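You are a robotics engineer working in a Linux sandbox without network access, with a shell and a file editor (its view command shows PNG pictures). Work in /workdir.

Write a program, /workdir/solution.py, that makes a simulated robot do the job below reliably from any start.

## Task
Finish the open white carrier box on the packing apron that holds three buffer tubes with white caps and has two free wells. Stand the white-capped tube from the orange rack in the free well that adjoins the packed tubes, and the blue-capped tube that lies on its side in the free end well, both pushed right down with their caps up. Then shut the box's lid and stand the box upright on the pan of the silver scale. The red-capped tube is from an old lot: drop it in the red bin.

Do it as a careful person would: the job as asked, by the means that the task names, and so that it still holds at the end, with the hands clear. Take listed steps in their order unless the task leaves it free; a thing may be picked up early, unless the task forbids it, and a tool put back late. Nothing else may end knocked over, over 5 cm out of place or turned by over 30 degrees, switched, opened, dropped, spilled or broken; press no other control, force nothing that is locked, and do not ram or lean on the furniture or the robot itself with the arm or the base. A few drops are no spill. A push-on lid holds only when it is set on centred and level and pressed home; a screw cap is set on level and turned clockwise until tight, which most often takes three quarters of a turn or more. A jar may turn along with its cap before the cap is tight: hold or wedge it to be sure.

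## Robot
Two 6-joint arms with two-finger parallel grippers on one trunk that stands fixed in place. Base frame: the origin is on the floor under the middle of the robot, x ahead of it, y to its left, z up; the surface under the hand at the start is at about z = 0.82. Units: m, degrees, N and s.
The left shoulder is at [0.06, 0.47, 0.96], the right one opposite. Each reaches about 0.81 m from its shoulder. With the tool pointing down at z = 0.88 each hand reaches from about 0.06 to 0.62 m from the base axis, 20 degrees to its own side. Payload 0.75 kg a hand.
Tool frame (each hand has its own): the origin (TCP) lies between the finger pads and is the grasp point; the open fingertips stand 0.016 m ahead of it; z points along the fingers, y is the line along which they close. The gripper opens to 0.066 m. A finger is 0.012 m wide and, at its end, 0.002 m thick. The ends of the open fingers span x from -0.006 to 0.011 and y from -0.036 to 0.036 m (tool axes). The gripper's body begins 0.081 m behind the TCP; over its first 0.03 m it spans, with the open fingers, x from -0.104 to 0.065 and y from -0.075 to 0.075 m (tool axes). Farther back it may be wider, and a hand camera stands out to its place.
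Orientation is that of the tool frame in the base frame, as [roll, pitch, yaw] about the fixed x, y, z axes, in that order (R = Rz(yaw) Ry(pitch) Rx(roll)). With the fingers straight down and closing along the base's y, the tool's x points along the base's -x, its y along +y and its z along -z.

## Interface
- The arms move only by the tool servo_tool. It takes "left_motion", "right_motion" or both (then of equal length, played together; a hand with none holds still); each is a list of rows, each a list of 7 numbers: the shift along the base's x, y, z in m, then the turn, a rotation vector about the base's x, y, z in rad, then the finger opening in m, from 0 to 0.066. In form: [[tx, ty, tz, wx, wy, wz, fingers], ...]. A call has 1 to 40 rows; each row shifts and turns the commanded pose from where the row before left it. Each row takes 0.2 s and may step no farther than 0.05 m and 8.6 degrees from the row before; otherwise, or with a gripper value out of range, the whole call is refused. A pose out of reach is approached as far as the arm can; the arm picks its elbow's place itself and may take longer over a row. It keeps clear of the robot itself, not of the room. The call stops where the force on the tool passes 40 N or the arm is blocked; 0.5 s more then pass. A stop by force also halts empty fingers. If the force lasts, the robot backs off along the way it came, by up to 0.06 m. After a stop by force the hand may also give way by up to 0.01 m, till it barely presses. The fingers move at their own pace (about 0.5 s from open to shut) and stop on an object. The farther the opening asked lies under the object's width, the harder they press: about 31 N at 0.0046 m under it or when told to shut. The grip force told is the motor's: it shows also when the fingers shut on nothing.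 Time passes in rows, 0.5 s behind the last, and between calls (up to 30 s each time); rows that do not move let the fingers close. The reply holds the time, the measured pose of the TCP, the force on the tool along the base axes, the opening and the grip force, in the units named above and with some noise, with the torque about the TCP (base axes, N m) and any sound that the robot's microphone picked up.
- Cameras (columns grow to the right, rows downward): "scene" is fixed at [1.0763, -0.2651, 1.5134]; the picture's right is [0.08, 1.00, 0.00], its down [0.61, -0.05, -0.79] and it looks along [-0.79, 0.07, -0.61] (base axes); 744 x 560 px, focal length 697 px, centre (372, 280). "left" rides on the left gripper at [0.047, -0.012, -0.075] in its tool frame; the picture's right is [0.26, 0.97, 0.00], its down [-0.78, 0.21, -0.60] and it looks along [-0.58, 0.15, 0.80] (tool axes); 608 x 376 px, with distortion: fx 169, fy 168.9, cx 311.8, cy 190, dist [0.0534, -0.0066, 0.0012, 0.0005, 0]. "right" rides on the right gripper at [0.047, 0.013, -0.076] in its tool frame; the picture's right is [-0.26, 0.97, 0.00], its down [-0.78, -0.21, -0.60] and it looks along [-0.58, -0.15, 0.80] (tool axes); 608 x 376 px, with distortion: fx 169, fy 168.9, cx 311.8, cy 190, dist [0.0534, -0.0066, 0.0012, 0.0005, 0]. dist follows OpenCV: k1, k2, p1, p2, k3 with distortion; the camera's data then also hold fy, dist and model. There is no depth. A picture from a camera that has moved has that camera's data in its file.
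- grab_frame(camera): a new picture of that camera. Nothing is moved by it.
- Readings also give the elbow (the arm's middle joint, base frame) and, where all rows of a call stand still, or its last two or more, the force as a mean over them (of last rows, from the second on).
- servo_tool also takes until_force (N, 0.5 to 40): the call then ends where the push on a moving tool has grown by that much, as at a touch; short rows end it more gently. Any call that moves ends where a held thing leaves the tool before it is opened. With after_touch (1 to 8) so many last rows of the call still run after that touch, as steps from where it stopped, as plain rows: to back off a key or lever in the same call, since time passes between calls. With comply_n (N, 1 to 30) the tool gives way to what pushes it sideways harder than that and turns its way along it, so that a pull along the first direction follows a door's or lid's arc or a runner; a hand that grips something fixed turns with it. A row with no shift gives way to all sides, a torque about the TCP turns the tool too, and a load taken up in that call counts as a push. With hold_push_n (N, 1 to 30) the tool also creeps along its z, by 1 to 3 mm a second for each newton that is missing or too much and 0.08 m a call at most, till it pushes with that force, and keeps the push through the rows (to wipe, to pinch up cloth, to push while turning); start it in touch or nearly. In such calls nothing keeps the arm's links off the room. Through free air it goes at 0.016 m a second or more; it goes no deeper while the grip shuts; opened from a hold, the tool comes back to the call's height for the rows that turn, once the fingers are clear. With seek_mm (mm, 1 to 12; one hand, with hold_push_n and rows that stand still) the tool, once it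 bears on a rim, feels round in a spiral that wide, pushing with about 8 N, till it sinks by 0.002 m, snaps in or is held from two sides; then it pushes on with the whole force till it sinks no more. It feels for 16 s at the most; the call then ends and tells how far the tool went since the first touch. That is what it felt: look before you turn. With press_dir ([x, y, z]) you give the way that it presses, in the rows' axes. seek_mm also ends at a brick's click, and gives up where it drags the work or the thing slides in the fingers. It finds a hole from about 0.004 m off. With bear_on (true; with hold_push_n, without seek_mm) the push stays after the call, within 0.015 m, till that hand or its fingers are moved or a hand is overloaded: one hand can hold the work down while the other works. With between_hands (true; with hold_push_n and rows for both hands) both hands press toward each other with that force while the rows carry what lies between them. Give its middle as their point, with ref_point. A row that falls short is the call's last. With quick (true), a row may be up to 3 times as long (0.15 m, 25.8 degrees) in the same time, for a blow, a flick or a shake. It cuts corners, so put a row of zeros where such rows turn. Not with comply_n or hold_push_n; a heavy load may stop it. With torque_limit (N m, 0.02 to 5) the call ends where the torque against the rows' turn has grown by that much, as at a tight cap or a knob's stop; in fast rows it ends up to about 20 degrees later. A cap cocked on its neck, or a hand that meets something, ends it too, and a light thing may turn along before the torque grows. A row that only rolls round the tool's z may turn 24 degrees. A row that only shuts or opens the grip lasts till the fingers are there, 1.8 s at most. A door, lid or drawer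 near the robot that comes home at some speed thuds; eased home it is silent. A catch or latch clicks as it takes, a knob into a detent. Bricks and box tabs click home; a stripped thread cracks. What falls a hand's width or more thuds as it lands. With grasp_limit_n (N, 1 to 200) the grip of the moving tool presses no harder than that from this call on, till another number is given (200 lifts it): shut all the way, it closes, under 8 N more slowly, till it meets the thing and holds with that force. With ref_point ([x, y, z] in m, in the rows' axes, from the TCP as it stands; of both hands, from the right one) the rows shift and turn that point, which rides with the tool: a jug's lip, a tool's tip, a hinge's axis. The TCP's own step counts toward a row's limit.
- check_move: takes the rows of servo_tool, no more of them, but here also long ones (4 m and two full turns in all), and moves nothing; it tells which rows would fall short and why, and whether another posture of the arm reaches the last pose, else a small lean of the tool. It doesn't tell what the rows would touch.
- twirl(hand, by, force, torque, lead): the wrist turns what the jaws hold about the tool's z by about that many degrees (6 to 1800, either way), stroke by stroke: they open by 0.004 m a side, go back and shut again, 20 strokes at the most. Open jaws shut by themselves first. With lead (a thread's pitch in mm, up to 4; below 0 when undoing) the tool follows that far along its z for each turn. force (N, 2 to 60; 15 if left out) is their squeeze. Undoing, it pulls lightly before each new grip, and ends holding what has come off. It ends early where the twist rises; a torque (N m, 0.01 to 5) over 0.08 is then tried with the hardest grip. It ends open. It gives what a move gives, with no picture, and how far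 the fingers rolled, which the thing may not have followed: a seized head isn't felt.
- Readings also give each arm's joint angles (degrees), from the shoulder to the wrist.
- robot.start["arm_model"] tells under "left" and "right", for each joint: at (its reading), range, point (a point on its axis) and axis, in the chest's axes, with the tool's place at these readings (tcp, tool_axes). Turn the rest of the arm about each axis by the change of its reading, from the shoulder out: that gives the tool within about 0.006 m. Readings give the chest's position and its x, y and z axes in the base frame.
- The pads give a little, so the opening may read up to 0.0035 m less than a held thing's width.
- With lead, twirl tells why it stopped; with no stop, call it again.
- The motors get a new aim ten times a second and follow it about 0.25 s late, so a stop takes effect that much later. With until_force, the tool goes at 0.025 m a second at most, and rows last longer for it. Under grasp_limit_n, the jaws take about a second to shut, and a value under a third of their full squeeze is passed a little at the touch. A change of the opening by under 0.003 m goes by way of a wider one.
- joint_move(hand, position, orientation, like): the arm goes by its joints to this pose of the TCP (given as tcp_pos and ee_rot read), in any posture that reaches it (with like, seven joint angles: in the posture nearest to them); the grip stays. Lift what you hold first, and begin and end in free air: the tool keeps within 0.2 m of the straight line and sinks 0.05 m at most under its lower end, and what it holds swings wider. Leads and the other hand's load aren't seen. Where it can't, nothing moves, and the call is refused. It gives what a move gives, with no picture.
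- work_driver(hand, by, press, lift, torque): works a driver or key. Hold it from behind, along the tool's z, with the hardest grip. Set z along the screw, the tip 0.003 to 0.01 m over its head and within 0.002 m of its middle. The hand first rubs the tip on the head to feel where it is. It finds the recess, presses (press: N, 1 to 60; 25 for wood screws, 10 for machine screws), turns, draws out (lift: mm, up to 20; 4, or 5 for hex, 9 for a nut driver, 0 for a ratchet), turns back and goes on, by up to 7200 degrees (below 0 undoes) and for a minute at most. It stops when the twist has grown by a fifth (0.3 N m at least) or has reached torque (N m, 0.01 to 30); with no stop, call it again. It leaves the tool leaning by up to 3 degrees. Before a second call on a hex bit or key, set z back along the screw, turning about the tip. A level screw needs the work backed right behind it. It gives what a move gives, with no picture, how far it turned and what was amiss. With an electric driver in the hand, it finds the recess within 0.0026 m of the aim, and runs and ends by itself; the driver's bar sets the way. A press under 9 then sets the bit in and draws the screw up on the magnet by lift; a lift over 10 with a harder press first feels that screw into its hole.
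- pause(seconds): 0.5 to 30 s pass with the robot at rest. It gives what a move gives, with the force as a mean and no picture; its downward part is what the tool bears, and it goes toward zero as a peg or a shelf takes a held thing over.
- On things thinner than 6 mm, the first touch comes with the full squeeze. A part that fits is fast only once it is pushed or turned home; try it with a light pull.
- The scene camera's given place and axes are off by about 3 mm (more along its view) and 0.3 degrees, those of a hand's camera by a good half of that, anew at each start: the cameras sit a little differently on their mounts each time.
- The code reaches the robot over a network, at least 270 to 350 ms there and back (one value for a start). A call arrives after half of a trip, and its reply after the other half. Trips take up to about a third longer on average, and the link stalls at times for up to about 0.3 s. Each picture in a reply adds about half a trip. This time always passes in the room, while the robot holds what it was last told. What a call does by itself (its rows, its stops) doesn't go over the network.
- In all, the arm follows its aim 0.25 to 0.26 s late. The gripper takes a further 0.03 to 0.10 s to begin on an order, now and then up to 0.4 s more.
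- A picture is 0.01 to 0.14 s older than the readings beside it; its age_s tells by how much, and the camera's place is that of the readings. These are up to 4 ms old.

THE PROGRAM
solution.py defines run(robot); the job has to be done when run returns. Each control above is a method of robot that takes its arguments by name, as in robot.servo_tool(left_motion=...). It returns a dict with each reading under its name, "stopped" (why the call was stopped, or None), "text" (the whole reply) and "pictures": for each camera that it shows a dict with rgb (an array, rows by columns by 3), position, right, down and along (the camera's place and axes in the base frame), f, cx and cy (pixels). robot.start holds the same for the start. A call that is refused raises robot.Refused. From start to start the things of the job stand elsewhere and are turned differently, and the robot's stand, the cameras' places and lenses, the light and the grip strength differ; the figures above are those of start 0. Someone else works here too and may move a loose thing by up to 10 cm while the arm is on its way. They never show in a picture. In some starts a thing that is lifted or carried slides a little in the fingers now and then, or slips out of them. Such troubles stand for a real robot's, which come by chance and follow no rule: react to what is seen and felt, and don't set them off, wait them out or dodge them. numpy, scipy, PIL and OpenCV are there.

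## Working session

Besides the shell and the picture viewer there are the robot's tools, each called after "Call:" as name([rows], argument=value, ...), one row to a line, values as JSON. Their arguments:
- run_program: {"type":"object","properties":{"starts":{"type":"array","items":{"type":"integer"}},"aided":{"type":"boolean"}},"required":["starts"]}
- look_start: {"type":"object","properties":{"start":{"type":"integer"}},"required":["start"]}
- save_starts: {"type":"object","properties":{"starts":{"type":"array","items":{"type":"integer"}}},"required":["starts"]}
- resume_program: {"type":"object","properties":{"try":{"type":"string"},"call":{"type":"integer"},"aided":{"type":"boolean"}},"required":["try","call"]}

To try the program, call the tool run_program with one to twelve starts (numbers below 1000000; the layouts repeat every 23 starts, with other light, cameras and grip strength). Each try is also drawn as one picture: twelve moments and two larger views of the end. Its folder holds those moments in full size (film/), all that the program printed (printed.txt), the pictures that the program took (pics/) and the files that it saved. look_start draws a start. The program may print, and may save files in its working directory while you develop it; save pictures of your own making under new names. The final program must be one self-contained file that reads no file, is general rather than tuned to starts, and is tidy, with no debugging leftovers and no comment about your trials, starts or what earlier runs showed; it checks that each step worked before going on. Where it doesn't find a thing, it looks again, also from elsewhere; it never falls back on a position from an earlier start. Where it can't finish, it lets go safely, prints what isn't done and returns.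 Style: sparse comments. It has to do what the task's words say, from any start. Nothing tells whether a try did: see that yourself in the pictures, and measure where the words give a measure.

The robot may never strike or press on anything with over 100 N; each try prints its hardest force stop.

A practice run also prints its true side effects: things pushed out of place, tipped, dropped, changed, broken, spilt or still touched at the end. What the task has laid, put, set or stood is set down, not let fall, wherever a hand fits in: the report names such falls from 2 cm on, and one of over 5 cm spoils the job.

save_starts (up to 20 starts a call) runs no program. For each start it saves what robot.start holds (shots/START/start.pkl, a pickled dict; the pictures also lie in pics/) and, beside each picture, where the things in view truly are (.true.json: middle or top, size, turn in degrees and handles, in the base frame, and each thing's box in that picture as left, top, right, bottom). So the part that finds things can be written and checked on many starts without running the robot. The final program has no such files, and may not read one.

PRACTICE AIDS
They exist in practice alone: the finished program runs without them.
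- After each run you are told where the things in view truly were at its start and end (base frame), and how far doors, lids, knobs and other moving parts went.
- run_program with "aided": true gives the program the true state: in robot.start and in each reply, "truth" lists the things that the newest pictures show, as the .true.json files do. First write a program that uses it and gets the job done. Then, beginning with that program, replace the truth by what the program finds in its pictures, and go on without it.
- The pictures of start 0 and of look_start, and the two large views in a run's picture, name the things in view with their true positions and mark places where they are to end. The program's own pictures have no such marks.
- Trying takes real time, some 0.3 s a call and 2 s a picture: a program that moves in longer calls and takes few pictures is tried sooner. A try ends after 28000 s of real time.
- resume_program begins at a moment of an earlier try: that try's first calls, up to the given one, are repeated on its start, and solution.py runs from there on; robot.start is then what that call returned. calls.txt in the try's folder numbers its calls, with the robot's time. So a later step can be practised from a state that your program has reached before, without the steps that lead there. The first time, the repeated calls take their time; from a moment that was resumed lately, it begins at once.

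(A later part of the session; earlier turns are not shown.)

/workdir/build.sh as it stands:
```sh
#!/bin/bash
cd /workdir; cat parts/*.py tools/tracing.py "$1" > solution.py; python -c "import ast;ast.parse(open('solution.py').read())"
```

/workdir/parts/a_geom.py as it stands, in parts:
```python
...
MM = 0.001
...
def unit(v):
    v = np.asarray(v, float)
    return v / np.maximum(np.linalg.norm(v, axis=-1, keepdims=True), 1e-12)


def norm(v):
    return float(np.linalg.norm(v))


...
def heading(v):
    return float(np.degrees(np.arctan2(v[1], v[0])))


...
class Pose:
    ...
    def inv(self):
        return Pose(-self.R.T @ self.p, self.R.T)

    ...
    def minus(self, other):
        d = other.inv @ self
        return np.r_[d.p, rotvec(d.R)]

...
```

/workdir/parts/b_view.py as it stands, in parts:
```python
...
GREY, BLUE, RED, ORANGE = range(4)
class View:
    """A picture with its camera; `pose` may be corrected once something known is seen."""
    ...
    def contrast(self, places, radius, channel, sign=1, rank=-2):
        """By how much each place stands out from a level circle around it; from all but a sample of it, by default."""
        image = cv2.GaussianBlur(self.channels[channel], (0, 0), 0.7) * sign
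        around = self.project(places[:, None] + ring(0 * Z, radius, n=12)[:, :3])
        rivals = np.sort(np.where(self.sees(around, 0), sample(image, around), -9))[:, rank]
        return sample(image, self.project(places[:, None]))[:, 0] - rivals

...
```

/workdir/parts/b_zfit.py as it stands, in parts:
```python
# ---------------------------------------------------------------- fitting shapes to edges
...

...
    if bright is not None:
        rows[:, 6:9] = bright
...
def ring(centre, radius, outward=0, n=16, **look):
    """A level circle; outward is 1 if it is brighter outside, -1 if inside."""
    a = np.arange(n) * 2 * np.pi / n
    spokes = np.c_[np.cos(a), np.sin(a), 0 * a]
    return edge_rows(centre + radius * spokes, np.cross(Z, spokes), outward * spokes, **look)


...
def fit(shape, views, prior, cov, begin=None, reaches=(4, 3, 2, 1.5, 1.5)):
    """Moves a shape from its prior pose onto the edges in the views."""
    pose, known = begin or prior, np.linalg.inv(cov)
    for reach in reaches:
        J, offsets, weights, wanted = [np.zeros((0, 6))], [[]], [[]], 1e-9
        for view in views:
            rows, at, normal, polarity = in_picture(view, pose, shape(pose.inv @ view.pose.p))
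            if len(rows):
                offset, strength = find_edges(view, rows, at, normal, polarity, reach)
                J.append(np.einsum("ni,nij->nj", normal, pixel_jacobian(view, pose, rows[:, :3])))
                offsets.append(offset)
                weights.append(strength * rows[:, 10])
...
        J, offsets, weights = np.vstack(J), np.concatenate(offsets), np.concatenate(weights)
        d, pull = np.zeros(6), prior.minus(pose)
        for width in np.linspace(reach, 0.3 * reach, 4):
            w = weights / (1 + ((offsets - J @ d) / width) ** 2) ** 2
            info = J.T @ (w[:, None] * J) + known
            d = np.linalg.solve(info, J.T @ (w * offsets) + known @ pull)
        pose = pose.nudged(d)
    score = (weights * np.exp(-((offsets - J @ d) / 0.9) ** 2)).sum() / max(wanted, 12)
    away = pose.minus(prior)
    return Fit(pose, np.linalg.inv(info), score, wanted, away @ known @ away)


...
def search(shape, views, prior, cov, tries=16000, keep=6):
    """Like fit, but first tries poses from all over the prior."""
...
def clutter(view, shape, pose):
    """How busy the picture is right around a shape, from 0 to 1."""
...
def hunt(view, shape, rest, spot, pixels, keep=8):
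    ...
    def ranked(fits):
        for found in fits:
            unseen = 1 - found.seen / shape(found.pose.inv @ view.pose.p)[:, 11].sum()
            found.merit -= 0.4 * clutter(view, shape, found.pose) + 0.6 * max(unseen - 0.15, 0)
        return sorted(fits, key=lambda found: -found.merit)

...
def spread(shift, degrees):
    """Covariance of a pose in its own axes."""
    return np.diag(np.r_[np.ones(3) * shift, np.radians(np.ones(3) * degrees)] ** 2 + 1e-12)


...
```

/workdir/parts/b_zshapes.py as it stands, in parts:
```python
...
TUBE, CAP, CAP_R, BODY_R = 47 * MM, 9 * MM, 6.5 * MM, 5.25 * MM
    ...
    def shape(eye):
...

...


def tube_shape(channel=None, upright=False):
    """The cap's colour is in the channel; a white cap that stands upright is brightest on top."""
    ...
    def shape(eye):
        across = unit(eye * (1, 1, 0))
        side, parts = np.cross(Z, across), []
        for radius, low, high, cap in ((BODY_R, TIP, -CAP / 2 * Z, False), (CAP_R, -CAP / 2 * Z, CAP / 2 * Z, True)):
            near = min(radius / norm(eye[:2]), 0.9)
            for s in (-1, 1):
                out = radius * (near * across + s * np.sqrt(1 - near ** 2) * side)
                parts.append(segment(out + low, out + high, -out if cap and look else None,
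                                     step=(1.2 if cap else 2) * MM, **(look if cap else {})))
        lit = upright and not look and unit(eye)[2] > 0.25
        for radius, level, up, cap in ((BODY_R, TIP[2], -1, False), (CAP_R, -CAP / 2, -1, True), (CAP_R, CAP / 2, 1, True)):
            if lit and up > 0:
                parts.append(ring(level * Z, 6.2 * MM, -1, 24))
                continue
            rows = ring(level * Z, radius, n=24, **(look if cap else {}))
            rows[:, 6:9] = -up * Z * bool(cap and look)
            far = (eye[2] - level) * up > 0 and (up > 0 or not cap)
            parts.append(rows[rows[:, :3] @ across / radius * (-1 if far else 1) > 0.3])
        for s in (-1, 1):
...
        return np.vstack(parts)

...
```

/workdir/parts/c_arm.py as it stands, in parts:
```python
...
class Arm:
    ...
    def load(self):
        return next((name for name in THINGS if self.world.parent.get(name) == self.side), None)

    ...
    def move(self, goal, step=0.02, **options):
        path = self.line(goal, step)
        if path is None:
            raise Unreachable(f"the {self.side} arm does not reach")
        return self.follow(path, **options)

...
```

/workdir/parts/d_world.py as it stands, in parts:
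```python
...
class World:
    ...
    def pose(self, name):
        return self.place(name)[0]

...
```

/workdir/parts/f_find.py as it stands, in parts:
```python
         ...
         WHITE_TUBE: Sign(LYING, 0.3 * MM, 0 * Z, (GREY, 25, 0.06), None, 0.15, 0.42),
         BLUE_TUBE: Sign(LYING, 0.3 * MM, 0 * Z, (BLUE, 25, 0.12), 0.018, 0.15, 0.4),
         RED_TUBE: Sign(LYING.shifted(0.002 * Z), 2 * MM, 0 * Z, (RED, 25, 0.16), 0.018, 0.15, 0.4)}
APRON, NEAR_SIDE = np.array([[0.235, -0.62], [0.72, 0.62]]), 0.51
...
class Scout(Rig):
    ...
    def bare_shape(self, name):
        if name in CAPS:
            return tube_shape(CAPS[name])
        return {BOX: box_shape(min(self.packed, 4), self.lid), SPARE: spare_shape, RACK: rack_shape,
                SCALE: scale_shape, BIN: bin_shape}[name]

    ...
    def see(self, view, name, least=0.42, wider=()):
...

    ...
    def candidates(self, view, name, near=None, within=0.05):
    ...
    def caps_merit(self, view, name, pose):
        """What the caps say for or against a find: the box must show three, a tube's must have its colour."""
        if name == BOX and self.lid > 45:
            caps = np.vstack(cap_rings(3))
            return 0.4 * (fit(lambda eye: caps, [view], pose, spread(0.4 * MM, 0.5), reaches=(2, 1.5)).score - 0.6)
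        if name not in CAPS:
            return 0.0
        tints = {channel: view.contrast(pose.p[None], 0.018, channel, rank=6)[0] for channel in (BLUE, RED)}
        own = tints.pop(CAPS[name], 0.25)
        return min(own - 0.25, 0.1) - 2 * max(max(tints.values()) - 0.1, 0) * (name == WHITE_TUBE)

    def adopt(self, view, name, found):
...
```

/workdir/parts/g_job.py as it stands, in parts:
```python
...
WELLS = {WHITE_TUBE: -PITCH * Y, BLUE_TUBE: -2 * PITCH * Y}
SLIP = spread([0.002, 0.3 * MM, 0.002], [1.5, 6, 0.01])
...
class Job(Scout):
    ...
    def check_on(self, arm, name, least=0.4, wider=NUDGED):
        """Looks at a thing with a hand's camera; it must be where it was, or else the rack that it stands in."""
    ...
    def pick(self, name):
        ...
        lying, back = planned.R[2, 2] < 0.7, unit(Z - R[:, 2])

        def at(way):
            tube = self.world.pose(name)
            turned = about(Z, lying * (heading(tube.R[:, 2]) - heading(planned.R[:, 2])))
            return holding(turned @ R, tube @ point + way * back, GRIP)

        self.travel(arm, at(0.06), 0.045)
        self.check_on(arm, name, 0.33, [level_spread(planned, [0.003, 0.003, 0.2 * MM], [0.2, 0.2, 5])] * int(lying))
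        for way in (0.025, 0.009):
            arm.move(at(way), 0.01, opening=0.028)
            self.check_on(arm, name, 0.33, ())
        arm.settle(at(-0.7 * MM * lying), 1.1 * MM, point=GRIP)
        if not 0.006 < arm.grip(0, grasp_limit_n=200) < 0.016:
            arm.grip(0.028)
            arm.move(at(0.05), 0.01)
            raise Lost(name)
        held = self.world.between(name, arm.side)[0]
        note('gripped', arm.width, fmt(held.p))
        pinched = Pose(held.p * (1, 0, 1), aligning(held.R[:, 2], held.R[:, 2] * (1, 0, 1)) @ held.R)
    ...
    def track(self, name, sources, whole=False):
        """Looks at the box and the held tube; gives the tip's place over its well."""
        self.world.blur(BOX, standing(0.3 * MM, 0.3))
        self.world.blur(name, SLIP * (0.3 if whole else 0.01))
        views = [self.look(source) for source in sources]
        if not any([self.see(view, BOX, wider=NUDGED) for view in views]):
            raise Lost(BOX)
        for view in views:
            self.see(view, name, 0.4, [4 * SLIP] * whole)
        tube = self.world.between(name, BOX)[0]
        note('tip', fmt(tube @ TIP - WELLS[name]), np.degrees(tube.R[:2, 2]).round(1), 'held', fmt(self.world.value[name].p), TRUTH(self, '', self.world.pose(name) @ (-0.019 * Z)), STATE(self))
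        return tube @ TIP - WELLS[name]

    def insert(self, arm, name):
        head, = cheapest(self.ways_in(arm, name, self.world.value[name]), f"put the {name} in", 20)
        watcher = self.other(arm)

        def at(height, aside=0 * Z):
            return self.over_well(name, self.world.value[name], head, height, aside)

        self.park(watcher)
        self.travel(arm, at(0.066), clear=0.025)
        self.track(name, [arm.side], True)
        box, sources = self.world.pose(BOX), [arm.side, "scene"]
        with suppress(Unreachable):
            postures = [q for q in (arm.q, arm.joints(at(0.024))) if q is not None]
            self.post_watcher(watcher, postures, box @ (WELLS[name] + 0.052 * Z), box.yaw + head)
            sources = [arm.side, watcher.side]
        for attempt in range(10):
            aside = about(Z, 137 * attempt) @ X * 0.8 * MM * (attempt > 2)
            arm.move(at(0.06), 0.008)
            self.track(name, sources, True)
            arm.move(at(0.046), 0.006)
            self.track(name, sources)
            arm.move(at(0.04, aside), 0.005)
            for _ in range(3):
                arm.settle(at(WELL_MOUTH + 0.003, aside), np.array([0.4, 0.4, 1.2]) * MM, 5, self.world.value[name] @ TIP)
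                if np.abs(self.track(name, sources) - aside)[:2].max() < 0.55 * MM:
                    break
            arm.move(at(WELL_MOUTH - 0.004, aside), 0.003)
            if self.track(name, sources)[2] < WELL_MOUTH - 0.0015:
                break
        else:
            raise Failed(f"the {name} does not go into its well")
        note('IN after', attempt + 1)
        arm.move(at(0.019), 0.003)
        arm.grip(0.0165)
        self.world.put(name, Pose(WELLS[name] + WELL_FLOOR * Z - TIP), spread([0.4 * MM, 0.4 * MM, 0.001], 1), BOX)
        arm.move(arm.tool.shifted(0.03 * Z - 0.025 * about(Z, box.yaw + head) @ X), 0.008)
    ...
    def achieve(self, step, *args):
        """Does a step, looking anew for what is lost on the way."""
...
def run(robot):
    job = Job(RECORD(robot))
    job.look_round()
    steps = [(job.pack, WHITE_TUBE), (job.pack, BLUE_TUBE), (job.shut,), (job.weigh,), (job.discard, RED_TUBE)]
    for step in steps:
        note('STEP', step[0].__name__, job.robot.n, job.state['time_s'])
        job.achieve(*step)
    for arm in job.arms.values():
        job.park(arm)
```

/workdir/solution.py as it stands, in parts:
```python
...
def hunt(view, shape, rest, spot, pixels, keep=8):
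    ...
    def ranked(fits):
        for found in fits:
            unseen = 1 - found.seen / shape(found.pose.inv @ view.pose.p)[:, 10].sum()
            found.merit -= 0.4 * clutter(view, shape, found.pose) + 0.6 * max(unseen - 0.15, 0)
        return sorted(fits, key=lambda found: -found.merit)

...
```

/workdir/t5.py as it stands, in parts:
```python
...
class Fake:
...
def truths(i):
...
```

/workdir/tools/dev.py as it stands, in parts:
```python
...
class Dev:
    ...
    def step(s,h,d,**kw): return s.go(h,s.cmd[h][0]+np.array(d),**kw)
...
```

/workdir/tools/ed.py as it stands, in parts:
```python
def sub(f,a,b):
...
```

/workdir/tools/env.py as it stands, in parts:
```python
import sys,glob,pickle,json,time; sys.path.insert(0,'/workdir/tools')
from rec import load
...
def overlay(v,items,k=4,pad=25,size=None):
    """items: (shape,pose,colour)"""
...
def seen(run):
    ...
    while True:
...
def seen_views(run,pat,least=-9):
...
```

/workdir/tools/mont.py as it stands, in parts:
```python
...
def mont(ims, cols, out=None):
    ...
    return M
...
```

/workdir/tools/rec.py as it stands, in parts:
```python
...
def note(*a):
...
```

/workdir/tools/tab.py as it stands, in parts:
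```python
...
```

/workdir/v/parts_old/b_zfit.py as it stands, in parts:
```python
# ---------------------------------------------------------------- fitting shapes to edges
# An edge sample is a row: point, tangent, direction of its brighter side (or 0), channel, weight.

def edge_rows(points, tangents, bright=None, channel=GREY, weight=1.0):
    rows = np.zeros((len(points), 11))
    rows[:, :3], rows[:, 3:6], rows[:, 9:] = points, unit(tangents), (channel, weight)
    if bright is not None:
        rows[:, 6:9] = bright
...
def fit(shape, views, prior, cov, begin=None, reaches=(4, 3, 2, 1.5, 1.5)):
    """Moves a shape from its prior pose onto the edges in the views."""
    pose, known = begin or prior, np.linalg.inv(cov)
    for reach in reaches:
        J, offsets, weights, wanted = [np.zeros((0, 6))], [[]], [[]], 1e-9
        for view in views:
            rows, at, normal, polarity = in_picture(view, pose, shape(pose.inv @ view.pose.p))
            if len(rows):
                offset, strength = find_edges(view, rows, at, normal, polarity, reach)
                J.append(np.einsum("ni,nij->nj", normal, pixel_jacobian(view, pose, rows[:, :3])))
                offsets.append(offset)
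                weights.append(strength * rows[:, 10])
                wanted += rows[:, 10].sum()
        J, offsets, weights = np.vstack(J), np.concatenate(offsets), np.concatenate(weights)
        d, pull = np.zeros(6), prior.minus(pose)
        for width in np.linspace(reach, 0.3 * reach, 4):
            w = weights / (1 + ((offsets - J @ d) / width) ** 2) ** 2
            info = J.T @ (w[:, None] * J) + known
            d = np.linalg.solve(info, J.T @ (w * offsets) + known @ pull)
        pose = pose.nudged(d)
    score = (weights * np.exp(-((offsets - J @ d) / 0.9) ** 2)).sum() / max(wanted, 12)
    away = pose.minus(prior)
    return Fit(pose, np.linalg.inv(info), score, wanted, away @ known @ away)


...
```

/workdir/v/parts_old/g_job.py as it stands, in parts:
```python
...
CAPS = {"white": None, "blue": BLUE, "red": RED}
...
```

View /workdir/v/a.png

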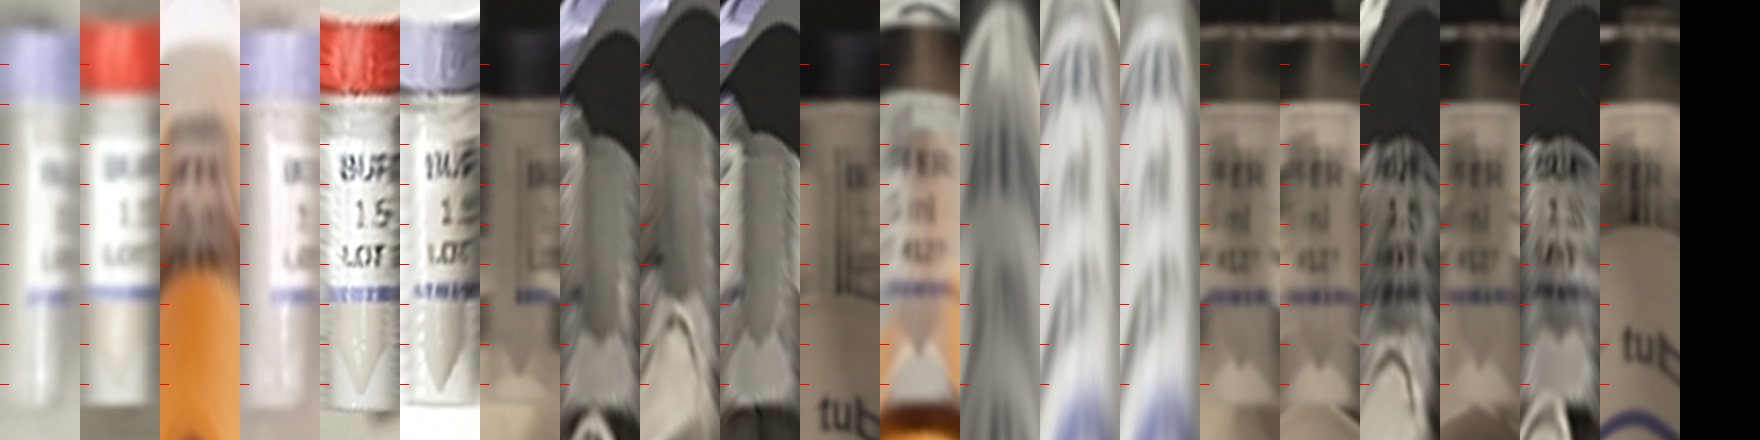

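```bash
cd /workdir; cat t5.py tools/ed.py; cat > /tmp/e.py <<'E'
import sys; sys.path.insert(0,'/workdir/tools')
from ed import *
sub('b_zfit.py','''# An edge sample is a row: point, tangent, direction of its brighter side (or 0), channel, weight.

def edge_rows(points, tangents, bright=None, channel=GREY, weight=1.0):
    rows = np.zeros((len(points), 11))
    rows[:, :3], rows[:, 3:6], rows[:, 9:] = points, unit(tangents), (channel, weight)
''','''# An edge sample is a row: point, tangent, direction of its brighter side (or 0), channel, weight,
# and the weight with which it is missed if the picture lacks it.

def edge_rows(points, tangents, bright=None, channel=GREY, weight=1.0, due=1.0):
    rows = np.zeros((len(points), 12))
    rows[:, :3], rows[:, 3:6], rows[:, 9:] = points, unit(tangents), (channel, weight, due * weight)
''')
sub('b_zfit.py','wanted += rows[:, 10].sum()','wanted += rows[:, 11].sum()')
sub('b_zfit.py','shape(found.pose.inv @ view.pose.p)[:, 10].sum()','shape(found.pose.inv @ view.pose.p)[:, 11].sum()')
sub('b_zshapes.py','''            parts.append(rows[rows[:, :3] @ across / radius * (-1 if far else 1) > 0.3])
''','''            parts.append(rows[rows[:, :3] @ across / radius * (-1 if far else 1) > 0.3])
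        for s in (-1, 1):
            rows = ring(BAND + s * max(0.85 * MM, norm(eye) / 250) * Z, BODY_R, n=24, channel=BLUE, due=0.25)
            rows[:, 6:9] = -s * Z
            parts.append(rows[rows[:, :3] @ across > 0.4 * BODY_R])
''')
sub('b_zshapes.py','''# A tube's frame: origin in the middle of its cap, z away from its tip.
TIP = (CAP / 2 - TUBE) * Z
''','''# A tube's frame: origin in the middle of its cap, z away from its tip. The label's blue band goes only part way round.
TIP, BAND = (CAP / 2 - TUBE) * Z, -28.8 * MM * Z
''')
E
python /tmp/e.py
```

```text
exec(open('tools/env.py').read())
from tab import things
cv2.setNumThreads(1)
def nop(*a): pass
TRACE=HUNT=PLAN=MISS=ROUTE=STOP=note=nop
import os; SHOW=os.environ.get('SHOW'); IMS=[]
class Fake:
    def __init__(s,i): s.start=start(i)
def truths(i):
    T=things(i); by=[t['top'] for t in T if t['name']=='check scale pan'][0][1]+.26
    b=[t for t in T if t['name']=='reject bin'][0]
    return {RACK:flat(.6453,by-.2448,BENCH,86),BIN:flat(*b['centre'][:2],BENCH,b['yaw']),SCALE:flat(.35,by-.26,BENCH,0),SPARE:flat(.55,by-.08,.826,0),BOX:flat(.4,by,BENCH,0),
      BLUE_TUBE:Pose((.433,by-.172,.8265),tool_axes(-90,92)),RED_TUBE:Pose((.549,by-.415,.83),tool_axes(-11,92))}
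def judge(job,v,name,TR):
    for n in TR: job.world.forget(n)
    for n in TR:
        if n==name: break
        job.world.put(n,TR[n],spread(.001,1))
    t=time.time(); F=job.candidates(v,name); t=time.time()-t; true=TR[name]; ax=2 if name in CAPS else 0
    ok=[norm((f.pose.p-true.p)[:2])<.018 and (angle(f.pose.R[:,ax],true.R[:,ax])<25 or name in(RACK,BIN,SPARE) and angle(f.pose.R[:,ax],true.R[:,ax])>160) for f in F]
    wrong=[f for f in F if norm((f.pose@SIGNS[name].spot-true@SIGNS[name].spot)[:2])>.03 and norm((f.pose.p-true.p)[:2])>.04]
    if SHOW:
        im=bgr(v).copy(); sh=job.bare_shape(name)
        for f,c in list(zip(F,((0,200,0),(255,0,0),(0,0,255))))[::-1]:
            for u in in_picture(v,f.pose,sh(f.pose.inv@v.pose.p))[1]: cv2.circle(im,tuple(np.round(u*16).astype(int)),12,c,-1,cv2.LINE_AA,4)
        IMS.append(lab(im,' '.join('%.2f'%f.merit for f in F[:3])))
    r=ok.index(True) if any(ok) else -1
    return '| %s %d %.2f/%.2f %.0fs'%(name[:5],r,F[r].merit if r>=0 else 0,wrong[0].merit if wrong else 0,t)
if __name__=='__main__':
  names=[n for n in THINGS if n.split()[0].split('-')[0] in sys.argv[1].split(',')]
  for a in sys.argv[2:]:
    if a.startswith('runs'):
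        i=int(a.split('start')[1]); job=Scout(Fake(i%23)); TR=truths(i%23); L=load(a); f=open(a+'/hunts.pkl','rb'); done=set()
        while True:
            try: k,cam,name,P,free=pickle.load(f)
            except EOFError: break
            if k in done or cam[0]=='s' or L[k][0]!='grab_frame' or cam.split()[0] not in L[k][2]['pictures']: continue
            done.add(k); v=View(L[k][2]['pictures'][cam.split()[0]]); v.pose=Pose(*P); v.camera=cam; v.free=np.unpackbits(free)[:v.free.size].reshape(v.free.shape)
            print(i,k,cam[0],*[judge(job,v,n,TR)+'%s'%('*' if v.sees(v.project(TR[n]@SIGNS[n].spot)) else ' ') for n in names],flush=True)
    else:
        i=int(a); job=Scout(Fake(i)); v=job.look('scene',job.robot.start['pictures']['scene'])
        print('%2d'%i,*[judge(job,v,n,truths(i)) for n in names],flush=True)
  if SHOW: mont([cv2.resize(i,(620,int(620*i.shape[0]/i.shape[1]))) for i in IMS],3,'v/a.png')
def sub(f,a,b):
    f='/workdir/parts/'+f; s=open(f).read(); assert s.count(a)>=1,(f,a); open(f,'w').write(s.replace(a,b,1))
def between(f,a,b,new):
    f='/workdir/parts/'+f; s=open(f).read(); i=s.index(a); j=len(s) if b is None else s.index(b,i); open(f,'w').write(s[:i]+new+s[j:])
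```

```bash
cd /workdir; export OMP_NUM_THREADS=1; python - <<'E'
import sys; sys.path.insert(0,'/workdir/tools')
from ed import *
sub('b_zshapes.py','s * max(0.85 * MM, norm(eye) / 250) * Z','s * 1.1 * MM * Z')
E
cat > t6.py <<'E'
exec(open('t5.py').read().split("if __name__")[0])
a='runs/019_start4'; job=Scout(Fake(4)); TR=truths(4); L=load(a); f=open(a+'/hunts.pkl','rb')
ims=[]
while True:
    try: k,cam,name,P,free=pickle.load(f)
    except EOFError: break
    if name!=BLUE_TUBE or k>86 or k==82: continue
    v=View(L[k][2]['pictures'][cam.split()[0]]); v.pose=Pose(*P); v.camera=cam; v.free=np.unpackbits(free)[:v.free.size].reshape(v.free.shape)
    F=job.candidates(v,name,TR[name].p)
    sh=job.bare_shape(name)
    print(k,[('%.2f sc%.2f cl%.2f caps%.2f h%.0f'%(x.merit,x.score,clutter(v,sh,x.pose),job.caps_merit(v,name,x.pose),heading(x.pose.R[:,2]))) for x in F[:3]])
    ims.append(overlay(v,[(sh,F[0].pose,(0,160,0))],size=300,pad=10))
mont(ims,6,'v/a.png')
E
python t6.py
```

```text
69 ['0.60 sc0.57 cl0.18 caps0.10 h-80', '0.46 sc0.46 cl0.24 caps0.10 h86', '0.43 sc0.42 cl0.21 caps0.10 h2']
71 ['0.28 sc0.36 cl0.22 caps0.03 h-80', '0.12 sc0.25 cl0.23 caps0.01 h-95', '0.08 sc0.19 cl0.25 caps-0.01 h88']
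73 ['0.17 sc0.31 cl0.08 caps-0.10 h-76', '-0.01 sc0.24 cl0.30 caps-0.12 h61', '-0.05 sc0.17 cl0.18 caps-0.10 h-28']
76 ['0.14 sc0.45 cl0.06 caps-0.27 h-78', '0.05 sc0.25 cl0.28 caps-0.09 h20', '-0.01 sc0.17 cl0.13 caps-0.12 h179']
79 ['0.47 sc0.46 cl0.18 caps0.08 h-85', '0.33 sc0.32 cl0.16 caps0.08 h-53', '0.28 sc0.30 cl0.22 caps0.08 h158']
85 ['0.54 sc0.50 cl0.15 caps0.10 h-87', '0.39 sc0.36 cl0.19 caps0.10 h98', '0.38 sc0.34 cl0.16 caps0.10 h-13']
```

View /workdir/v/a.png

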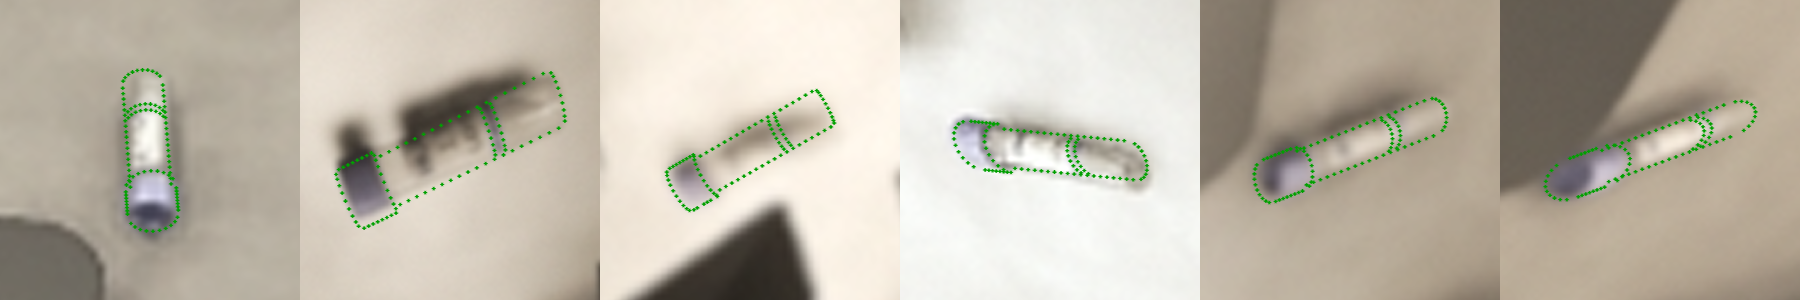

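```bash
cd /workdir; export OMP_NUM_THREADS=1; cat > t6.py <<'E'
exec(open('t5.py').read().split("if __name__")[0])
ims=[]
SL=spread([0.002, 0.3 * MM, 0.002], [1.5, 6, 0.01])
for run in ('runs/019_start2','runs/019_start4','runs/018_start4'):
    L=list(seen_views(run,'white'))
    k0={'runs/019_start2':28,'runs/019_start4':22,'runs/018_start4':39}[run]
    side='r'
    ref=[(k,V,P) for k,V,n,m,P in L if k>=k0 and V.camera[0]=='r' and m>.45][0]
    rel=ref[1].pose.inv@ref[2]
    for k,V,name,merit,P in L:
        if k<k0 or V.camera[0]!='r' or k>k0+16: continue
        prior=V.pose@rel; sh=tube_shape(None,True)
        out=[]
        for c in (0.1,1,4):
            f=search(sh,[V],prior,SL*c+spread(.25*MM,.4),int(400+4000*c),4); d=f.pose.minus(prior)
            out.append('%.2f/%.2f %s'%(f.score,f.merit,np.round(d*[1e3,1e3,1e3,57,57,57],0)[[0,2,4]]))
            if c!=1: ims.append(lab(overlay(V,[(sh,f.pose,(0,160,0))],size=225,pad=10),'%d %.2f'%(k,f.merit)))
        print(run[5:],k,*out,sep=' | ')
mont(ims[:32],8,'v/a.png')
E
python t6.py
```

```text
019_start2 | 28 | 0.51/0.51 [0. 0. 1.] | 0.63/0.62 [0. 1. 3.] | 0.64/0.64 [0. 1. 3.]
019_start2 | 30 | 0.57/0.56 [ 0.  0. -0.] | 0.60/0.59 [-0.  1.  1.] | 0.62/0.62 [-1.  2.  0.]
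019_start2 | 35 | 0.62/0.62 [-0.  0.  0.] | 0.69/0.69 [-1.  1.  1.] | 0.73/0.73 [-2.  2. -0.]
019_start2 | 38 | 0.62/0.62 [-0.  0.  0.] | 0.63/0.63 [-1.  0. -0.] | 0.69/0.68 [-3.  1. -2.]
019_start2 | 42 | 0.63/0.63 [-0.  0.  0.] | 0.67/0.67 [-0.  0.  0.] | 0.73/0.73 [-2.  1. -1.]
019_start4 | 22 | 0.60/0.60 [-0.  0.  0.] | 0.60/0.60 [-0.  0.  0.] | 0.60/0.60 [-0.  0.  0.]
019_start4 | 24 | 0.71/0.71 [-0. -0. -0.] | 0.73/0.72 [-0. -0. -0.] | 0.73/0.72 [-0.  0. -0.]
019_start4 | 29 | 0.75/0.75 [-0. -0.  0.] | 0.76/0.76 [-0. -0. -0.] | 0.77/0.77 [-0. -0. -0.]
019_start4 | 32 | 0.76/0.75 [-0. -0. -0.] | 0.77/0.77 [-1.  0. -1.] | 0.79/0.79 [-1.  0. -2.]
018_start4 | 44 | 0.18/0.18 [-0. -0.  0.] | 0.26/0.23 [-1. -5.  2.] | 0.30/0.29 [-0. -5. -1.]
018_start4 | 46 | 0.54/0.54 [ 0.  0. -0.] | 0.56/0.55 [ 1.  0. -0.] | 0.56/0.56 [ 1. -0.  1.]
018_start4 | 48 | 0.17/0.16 [-0.  1.  1.] | 0.27/0.25 [-0.  1.  1.] | 0.43/0.38 [-5. -3.  7.]
018_start4 | 55 | 0.11/0.11 [-0.  0.  0.] | 0.18/0.15 [-2. -3.  5.] | 0.25/0.21 [-5. -3. 16.]
```

View /workdir/v/a.png

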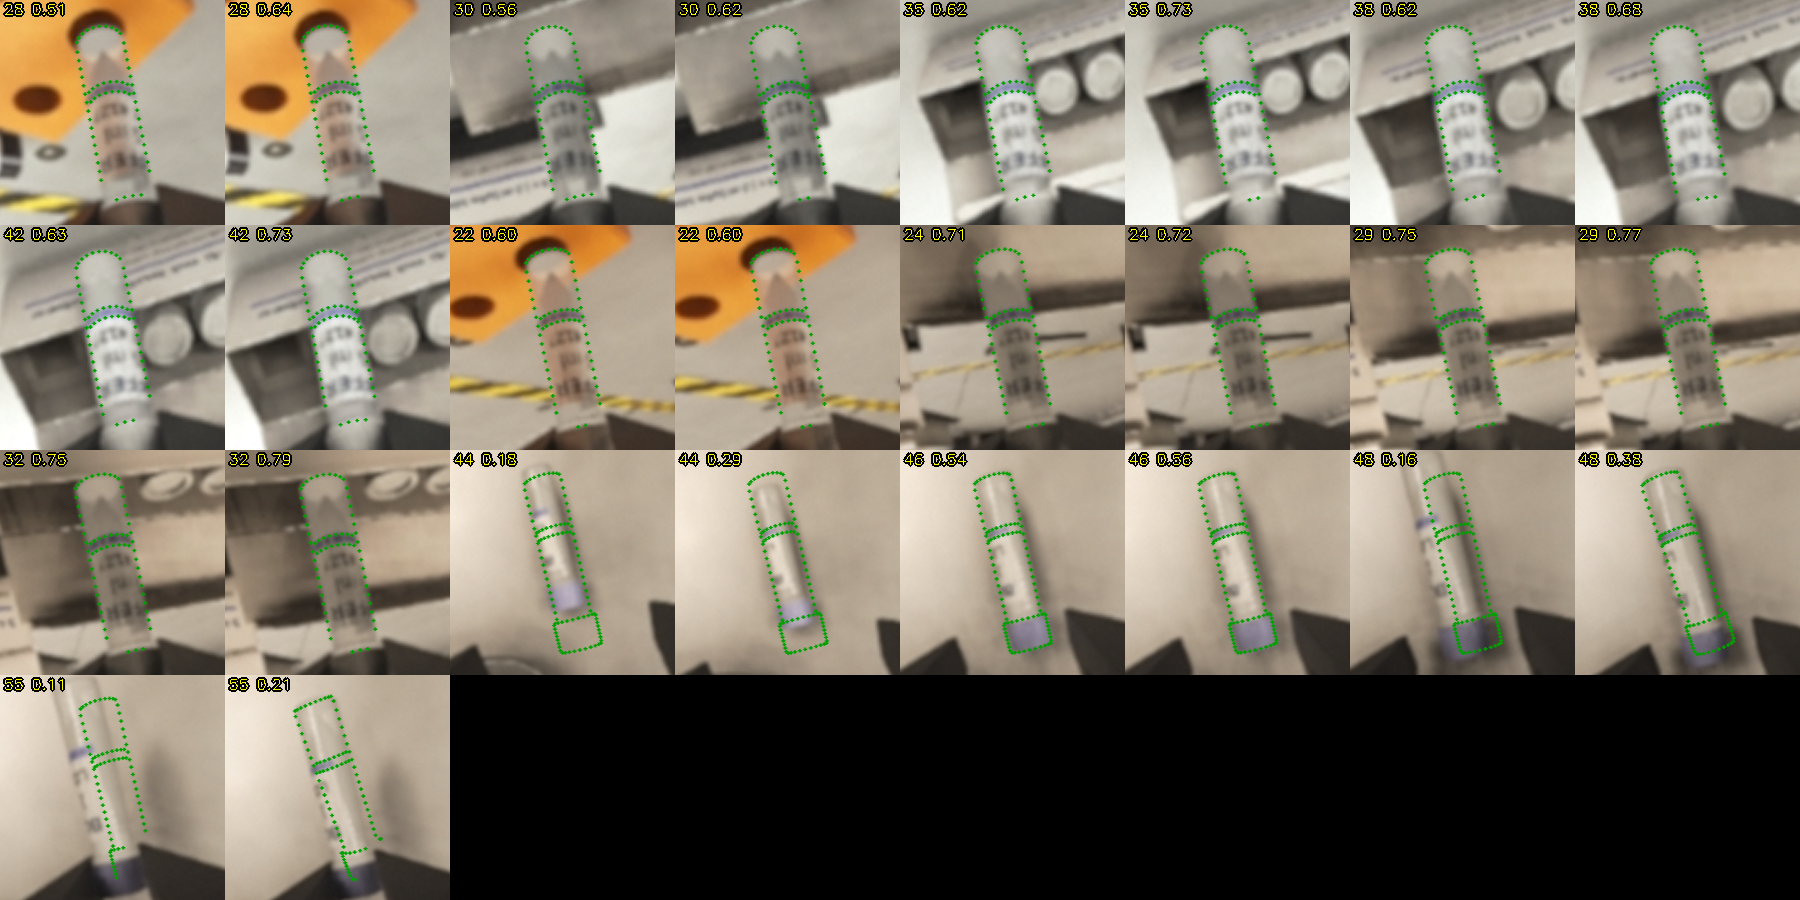

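```bash
cd /workdir; cat > /tmp/e.py <<'E'
import sys; sys.path.insert(0,'/workdir/tools')
from ed import *
sub('f_find.py','''        tints = {channel: view.contrast(pose.p[None], 0.018, channel, rank=6)[0] for channel in (BLUE, RED)}
        own = tints.pop(CAPS[name], 0.25)
        return min(own - 0.25, 0.1) - 2 * max(max(tints.values()) - 0.1, 0) * (name == WHITE_TUBE)
''','''        places = pose @ np.outer((-0.002, 0, 0.002), Z)
        tints = {channel: view.contrast(places, 0.018, channel, rank=6).min() for channel in (BLUE, RED)}
        own = tints.pop(CAPS[name], 0.15)
        return min(1.5 * (own - 0.15), 0.15) - 2 * max(max(tints.values()) - 0.1, 0) * (name == WHITE_TUBE)
''')
sub('f_find.py','(BLUE, 25, 0.12), 0.018, 0.15, 0.4)','(BLUE, 25, 0.12), 0.018, 0.15, 0.27)')
sub('f_find.py','(RED, 25, 0.16), 0.018, 0.15, 0.4)','(RED, 25, 0.16), 0.018, 0.15, 0.3)')
sub('g_job.py','''self.check_on(arm, name, 0.33, [level''','''self.check_on(arm, name, 0.22, [level''')
sub('g_job.py','''self.check_on(arm, name, 0.33, ())''','''self.check_on(arm, name, 0.22, ())''')
sub('g_job.py','''        for view in views:
            self.see(view, name, 0.4, [4 * SLIP] * whole)
''','''        seen = [self.see(view, name, 0.4, [4 * SLIP] * (whole and view is views[0])) for view in views]
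''')
sub('g_job.py','''        return tube @ TIP - WELLS[name]
''','''        return tube @ TIP - WELLS[name], seen
''')
sub('g_job.py','''        self.track(name, [arm.side], True)
        box, sources = self.world.pose(BOX), [arm.side, "scene"]''','''        self.track(name, [arm.side])
        box, sources = self.world.pose(BOX), [arm.side, "scene"]''')
sub('g_job.py','sources = [arm.side, watcher.side]','sources = [watcher.side, arm.side]')
sub('g_job.py','''            self.track(name, sources, True)
            arm.move(at(0.046), 0.006)''','''            tip, seen = self.track(name, sources, True)
            if norm(tip[:2]) > 0.004 or not (seen[0] or (any(seen) and attempt > 1)):
                continue
            arm.move(at(0.046), 0.006)''')
sub('g_job.py','np.abs(self.track(name, sources) - aside)','np.abs(self.track(name, sources)[0] - aside)')
sub('g_job.py','if self.track(name, sources)[2] <','if self.track(name, sources)[0][2] <')
sub('g_job.py','''        job.achieve(*step)
''','''        try:
            job.achieve(*step)
        except Failed as trouble:
            print('not done', step[0].__name__, trouble); note('FAILED', trouble)
            return
''')
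E
python /tmp/e.py; export OMP_NUM_THREADS=1; python t6.py >/dev/null; python t5.py blue,red 0 1 2 3 5 6 7 9 11 & python t5.py blue runs/019_start4; wait; ./build.sh exp0.py
```

```text
4 3 r | blue- 0 0.18/0.00 2s*
 0 | blue- 0 0.70/0.40 3s | red-c 0 0.74/0.00 2s
4 6 l | blue- 0 0.22/0.00 3s*
4 71 r | blue- 0 0.35/0.11 3s*
 1 | blue- 0 0.64/0.13 2s | red-c 0 0.73/0.00 2s
4 73 r | blue- 0 0.20/0.00 2s*
4 76 l | blue- 0 0.10/0.00 2s*
 2 | blue- 0 0.69/0.54 3s | red-c 0 0.65/0.00 1s
4 79 r | blue- 0 0.54/0.00 3s*
4 82 l | blue- -1 0.00/0.00 0s*
4 85 r | blue- 0 0.59/0.00 2s*
 3 | blue- 0 0.73/0.38 3s | red-c 0 0.87/0.00 2s
4 87 r | blue- 4 0.09/-0.09 2s 
4 90 l | blue- -1 0.00/0.00 0s 
4 93 r | blue- -1 0.00/0.13 3s 
 5 | blue- 0 0.56/0.33 2s | red-c 0 0.72/0.00 2s
4 96 l | blue- -1 0.00/0.15 1s 
4 99 r | blue- -1 0.00/0.21 2s 
 6 | blue- 0 0.62/0.39 3s | red-c 0 0.62/0.00 2s
 7 | blue- 0 0.68/0.47 3s | red-c 0 0.57/0.00 1s
 9 | blue- 0 0.62/0.30 2s | red-c 0 0.55/0.00 1s
11 | blue- 0 0.69/0.32 2s | red-c 0 0.59/0.00 1s
```

Call:
run_program(starts=[4,2,1], aided=true)

```text
start 4: the program ran to its end; ended at 588 s after 232 calls; force stops 0; side effects: none; picture: runs/020_start4/film.png
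truly, at the start (base frame, m): packed small tube middle [0.636, -0.062, 0.846], turned -90.0 degrees; fourth well of the carrier box in dial pocket 3 top [0.4, 0.115, 0.822], turned -90.0 degrees; loose small tube middle [0.433, -0.023, 0.826], turned 0.0 degrees; last well of the carrier box in dial pocket 3 top [0.4, 0.1, 0.822], turned -90.0 degrees; box lid middle [0.417, 0.13, 0.883], turned to 120.0 degrees (shut 0.0, open 115.0); carrier box middle [0.4, 0.13, 0.845], turned -90.0 degrees; check scale pan top [0.368, -0.13, 0.838], turned -90.0 degrees; red-capped old-lot tube middle [0.53, -0.281, 0.83], turned -101.0 degrees; reject bin middle [0.368, -0.348, 0.855], turned -4.0 degrees; check scale tare button middle [0.292, -0.175, 0.839], slid to -0.0 (shut 0.0, open 0.002); packed small tube middle [0.4, 0.16, 0.845], turned -90.0 degrees; packed small tube middle [0.4, 0.145, 0.845], turned -53.0 degrees; packed small tube middle [0.4, 0.13, 0.845], turned -16.0 degrees; check scale middle [0.35, -0.13, 0.829], turned -90.0 degrees; box lid middle [0.567, 0.05, 0.889], turned to 120.0 degrees (shut 0.0, open 115.0); carrier box middle [0.55, 0.05, 0.851], turned -90.0 degrees
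truly, at the end (base frame, m): fourth well of the carrier box in dial pocket 3 top [0.369, -0.145, 0.84], turned -80.0 degrees; last well of the carrier box in dial pocket 3 top [0.372, -0.16, 0.84], turned -80.0 degrees; box lid middle [0.365, -0.131, 0.889], turned to -0.0 degrees (shut 0.0, open 115.0); carrier box middle [0.367, -0.13, 0.863], turned -80.0 degrees; check scale pan top [0.368, -0.13, 0.838], turned -90.0 degrees; red-capped old-lot tube middle [0.366, -0.367, 0.83], turned -1.0 degrees; reject bin middle [0.368, -0.348, 0.855], turned -4.0 degrees; print button middle [0.513, -0.515, 0.9], slid to -0.0 (shut 0.0, open 0.004); index button middle [0.546, 0.513, 0.895], slid to -0.0 (shut 0.0, open 0.004); check button middle [0.546, 0.448, 0.895], slid to -0.0 (shut 0.0, open 0.004); reset button middle [0.546, 0.577, 0.895], slid to -0.0 (shut 0.0, open 0.004); emergency stop button middle [0.55, 0.641, 0.916], slid to 0.0 (shut 0.0, open 0.007); printer lid middle [0.591, -0.485, 0.902], turned to -0.0 degrees (shut 0.0, open 105.0); label printer middle [0.551, -0.485, 0.857], turned -90.0 degrees; label printer cord middle [0.545, -0.623, 0.831]; feeder switch middle [0.636, 0.513, 0.901], turned to 0.0 degrees (shut 0.0, open 90.0)
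truly, parts that move: box lid turns from 0 (shut) to 115 (open) degrees: 120 at the start, 30.8 to 120.1 on the way, 30.8 at the end; check scale tare button slides from 0 (shut) to 2 (open) mm: -0 at the start, -0 to -0 on the way, -0 at the end; box lid turns from 0 (shut) to 115 (open) degrees: 120 at the start, 120 to 120 on the way, 120 at the end; box lid turns from 0 (shut) to 115 (open) degrees: 120 at the start, -0 to 120.1 on the way, -0 at the end; index button slides from 0 (shut) to 4 (open) mm: -0 at the start, -0 to -0 on the way, -0 at the end; check button slides from 0 (shut) to 4 (open) mm: -0 at the start, -0 to -0 on the way, -0 at the end; reset button slides from 0 (shut) to 4 (open) mm: -0 at the start, -0 to -0 on the way, -0 at the end; emergency stop button slides from 0 (shut) to 7 (open) mm: 0 at the start, 0 to 0 on the way, 0 at the end

start 2: the program ran to its end; ended at 566 s after 209 calls; force stops 0; side effects: none; picture: runs/020_start2/film.png
truly, at the start (base frame, m): packed small tube middle [0.636, -0.162, 0.846], turned -90.0 degrees; fourth well of the carrier box in dial pocket 3 top [0.4, 0.015, 0.822], turned -90.0 degrees; loose small tube middle [0.433, -0.123, 0.826], turned 0.0 degrees; last well of the carrier box in dial pocket 3 top [0.4, 0.0, 0.822], turned -90.0 degrees; box lid middle [0.417, 0.03, 0.883], turned to 120.0 degrees (shut 0.0, open 115.0); carrier box middle [0.4, 0.03, 0.845], turned -90.0 degrees; check scale pan top [0.368, -0.23, 0.838], turned -90.0 degrees; red-capped old-lot tube middle [0.53, -0.381, 0.83], turned -101.0 degrees; reject bin middle [0.293, -0.427, 0.855], turned 27.0 degrees; packed small tube middle [0.4, 0.045, 0.845], turned -53.0 degrees;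 packed small tube middle [0.4, 0.06, 0.845], turned -90.0 degrees; packed small tube middle [0.4, 0.03, 0.845], turned -16.0 degrees; check scale tare button middle [0.292, -0.275, 0.839], slid to -0.0 (shut 0.0, open 0.002); check scale middle [0.35, -0.23, 0.829], turned -90.0 degrees; box lid middle [0.567, -0.05, 0.889], turned to 120.0 degrees (shut 0.0, open 115.0); carrier box middle [0.55, -0.05, 0.851], turned -90.0 degrees
truly, at the end (base frame, m): fourth well of the carrier box in dial pocket 3 top [0.367, -0.214, 0.84], turned 90.0 degrees; last well of the carrier box in dial pocket 3 top [0.367, -0.199, 0.84], turned 90.0 degrees; box lid middle [0.37, -0.229, 0.889], turned to -0.0 degrees (shut 0.0, open 115.0); carrier box middle [0.367, -0.229, 0.863], turned 90.0 degrees; check scale pan top [0.368, -0.23, 0.838], turned -90.0 degrees; red-capped old-lot tube middle [0.279, -0.404, 0.83], turned -148.0 degrees; reject bin middle [0.293, -0.427, 0.855], turned 27.0 degrees; emergency stop button middle [0.55, 0.541, 0.916], slid to 0.0 (shut 0.0, open 0.007); reset button middle [0.546, 0.477, 0.895], slid to -0.0 (shut 0.0, open 0.004); check button middle [0.546, 0.348, 0.895], slid to -0.0 (shut 0.0, open 0.004); check scale tare button middle [0.292, -0.275, 0.839], slid to -0.0 (shut 0.0, open 0.002); printer lid middle [0.591, -0.585, 0.902], turned to -0.0 degrees (shut 0.0, open 105.0); label printer middle [0.551, -0.585, 0.857], turned -90.0 degrees; steel tray middle [0.536, -0.384, 0.828], turned -95.0 degrees; hood light switch middle [0.636, 0.477, 0.901], turned to 90.0 degrees (shut 0.0, open 90.0); main switch middle [0.636, 0.541, 0.9], turned to 90.0 degrees (shut 0.0, open 90.0)
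truly, parts that move: box lid turns from 0 (shut) to 115 (open) degrees: 120 at the start, 120 to 120 on the way, 120 at the end; check scale tare button slides from 0 (shut) to 2 (open) mm: -0 at the start, -0 to -0 on the way, -0 at the end; box lid turns from 0 (shut) to 115 (open) degrees: 120 at the start, 120 to 120 on the way, 120 at the end; printer lid turns from 0 (shut) to 105 (open) degrees: -0 at the start, -0 to -0 on the way, -0 at the end; box lid turns from 0 (shut) to 115 (open) degrees: 120 at the start, -0 to 120.1 on the way, -0 at the end; reset button slides from 0 (shut) to 4 (open) mm: -0 at the start, -0 to -0 on the way, -0 at the end; index button slides from 0 (shut) to 4 (open) mm: -0 at the start, -0 to -0 on the way, -0 at the end; emergency stop button slides from 0 (shut) to 7 (open) mm: 0 at the start, 0 to 0 on the way, 0 at the end

start 1: the program ran to its end; ended at 494 s after 178 calls; force stops 0; side effects: none; picture: runs/020_start1/film.png
truly, at the start (base frame, m): packed small tube middle [0.636, -0.112, 0.846], turned -90.0 degrees; fourth well of the carrier box in dial pocket 3 top [0.4, 0.065, 0.822], turned -90.0 degrees; loose small tube middle [0.433, -0.073, 0.826], turned 0.0 degrees; last well of the carrier box in dial pocket 3 top [0.4, 0.05, 0.822], turned -90.0 degrees; box lid middle [0.417, 0.08, 0.883], turned to 120.0 degrees (shut 0.0, open 115.0); carrier box middle [0.4, 0.08, 0.845], turned -90.0 degrees; check scale pan top [0.368, -0.18, 0.838], turned -90.0 degrees; red-capped old-lot tube middle [0.53, -0.331, 0.83], turned -101.0 degrees; reject bin middle [0.326, -0.339, 0.855], turned 113.0 degrees; packed small tube middle [0.4, 0.11, 0.845], turned -90.0 degrees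; packed small tube middle [0.4, 0.095, 0.845], turned -53.0 degrees; check scale tare button middle [0.292, -0.225, 0.839], slid to -0.0 (shut 0.0, open 0.002); packed small tube middle [0.4, 0.08, 0.845], turned -16.0 degrees; check scale middle [0.35, -0.18, 0.829], turned -90.0 degrees; steel tray middle [0.535, -0.335, 0.828], turned -95.0 degrees; box lid middle [0.567, 0.0, 0.889], turned to 120.0 degrees (shut 0.0, open 115.0)
truly, at the end (base frame, m): fourth well of the carrier box in dial pocket 3 top [0.369, -0.164, 0.84], turned 91.0 degrees; last well of the carrier box in dial pocket 3 top [0.369, -0.149, 0.84], turned 91.0 degrees; box lid middle [0.371, -0.179, 0.889], turned to -0.0 degrees (shut 0.0, open 115.0); carrier box middle [0.369, -0.179, 0.863], turned 91.0 degrees; check scale pan top [0.368, -0.18, 0.838], turned -90.0 degrees; red-capped old-lot tube middle [0.319, -0.336, 0.83], turned -65.0 degrees; reject bin middle [0.326, -0.339, 0.855], turned 113.0 degrees; print button middle [0.513, -0.565, 0.9], slid to -0.0 (shut 0.0, open 0.004); emergency stop button middle [0.55, 0.591, 0.916], slid to 0.0 (shut 0.0, open 0.007); check button middle [0.546, 0.399, 0.895], slid to -0.0 (shut 0.0, open 0.004); printer lid middle [0.591, -0.535, 0.902], turned to -0.0 degrees (shut 0.0, open 105.0); label printer middle [0.551, -0.535, 0.857], turned -90.0 degrees; feeder switch middle [0.636, 0.463, 0.901], turned to 0.0 degrees (shut 0.0, open 90.0); hood light switch middle [0.636, 0.527, 0.901], turned to 90.0 degrees (shut 0.0, open 90.0); check scale tare button middle [0.292, -0.225, 0.839], slid to -0.0 (shut 0.0, open 0.002); steel tray middle [0.536, -0.334, 0.828], turned -95.0 degrees
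truly, parts that move: box lid turns from 0 (shut) to 115 (open) degrees: 120 at the start, 120 to 120 on the way, 120 at the end; check scale tare button slides from 0 (shut) to 2 (open) mm: -0 at the start, -0 to -0 on the way, -0 at the end; box lid turns from 0 (shut) to 115 (open) degrees: 120 at the start, 120 to 120 on the way, 120 at the end; printer lid turns from 0 (shut) to 105 (open) degrees: -0 at the start, -0 to -0 on the way, -0 at the end; box lid turns from 0 (shut) to 115 (open) degrees: 120 at the start, -0 to 120 on the way, -0 at the end; check button slides from 0 (shut) to 4 (open) mm: -0 at the start, -0 to -0 on the way, -0 at the end; index button slides from 0 (shut) to 4 (open) mm: -0 at the start, -0 to -0 on the way, -0 at the end; reset button slides from 0 (shut) to 4 (open) mm: -0 at the start, -0 to -0 on the way, -0 at the end
```

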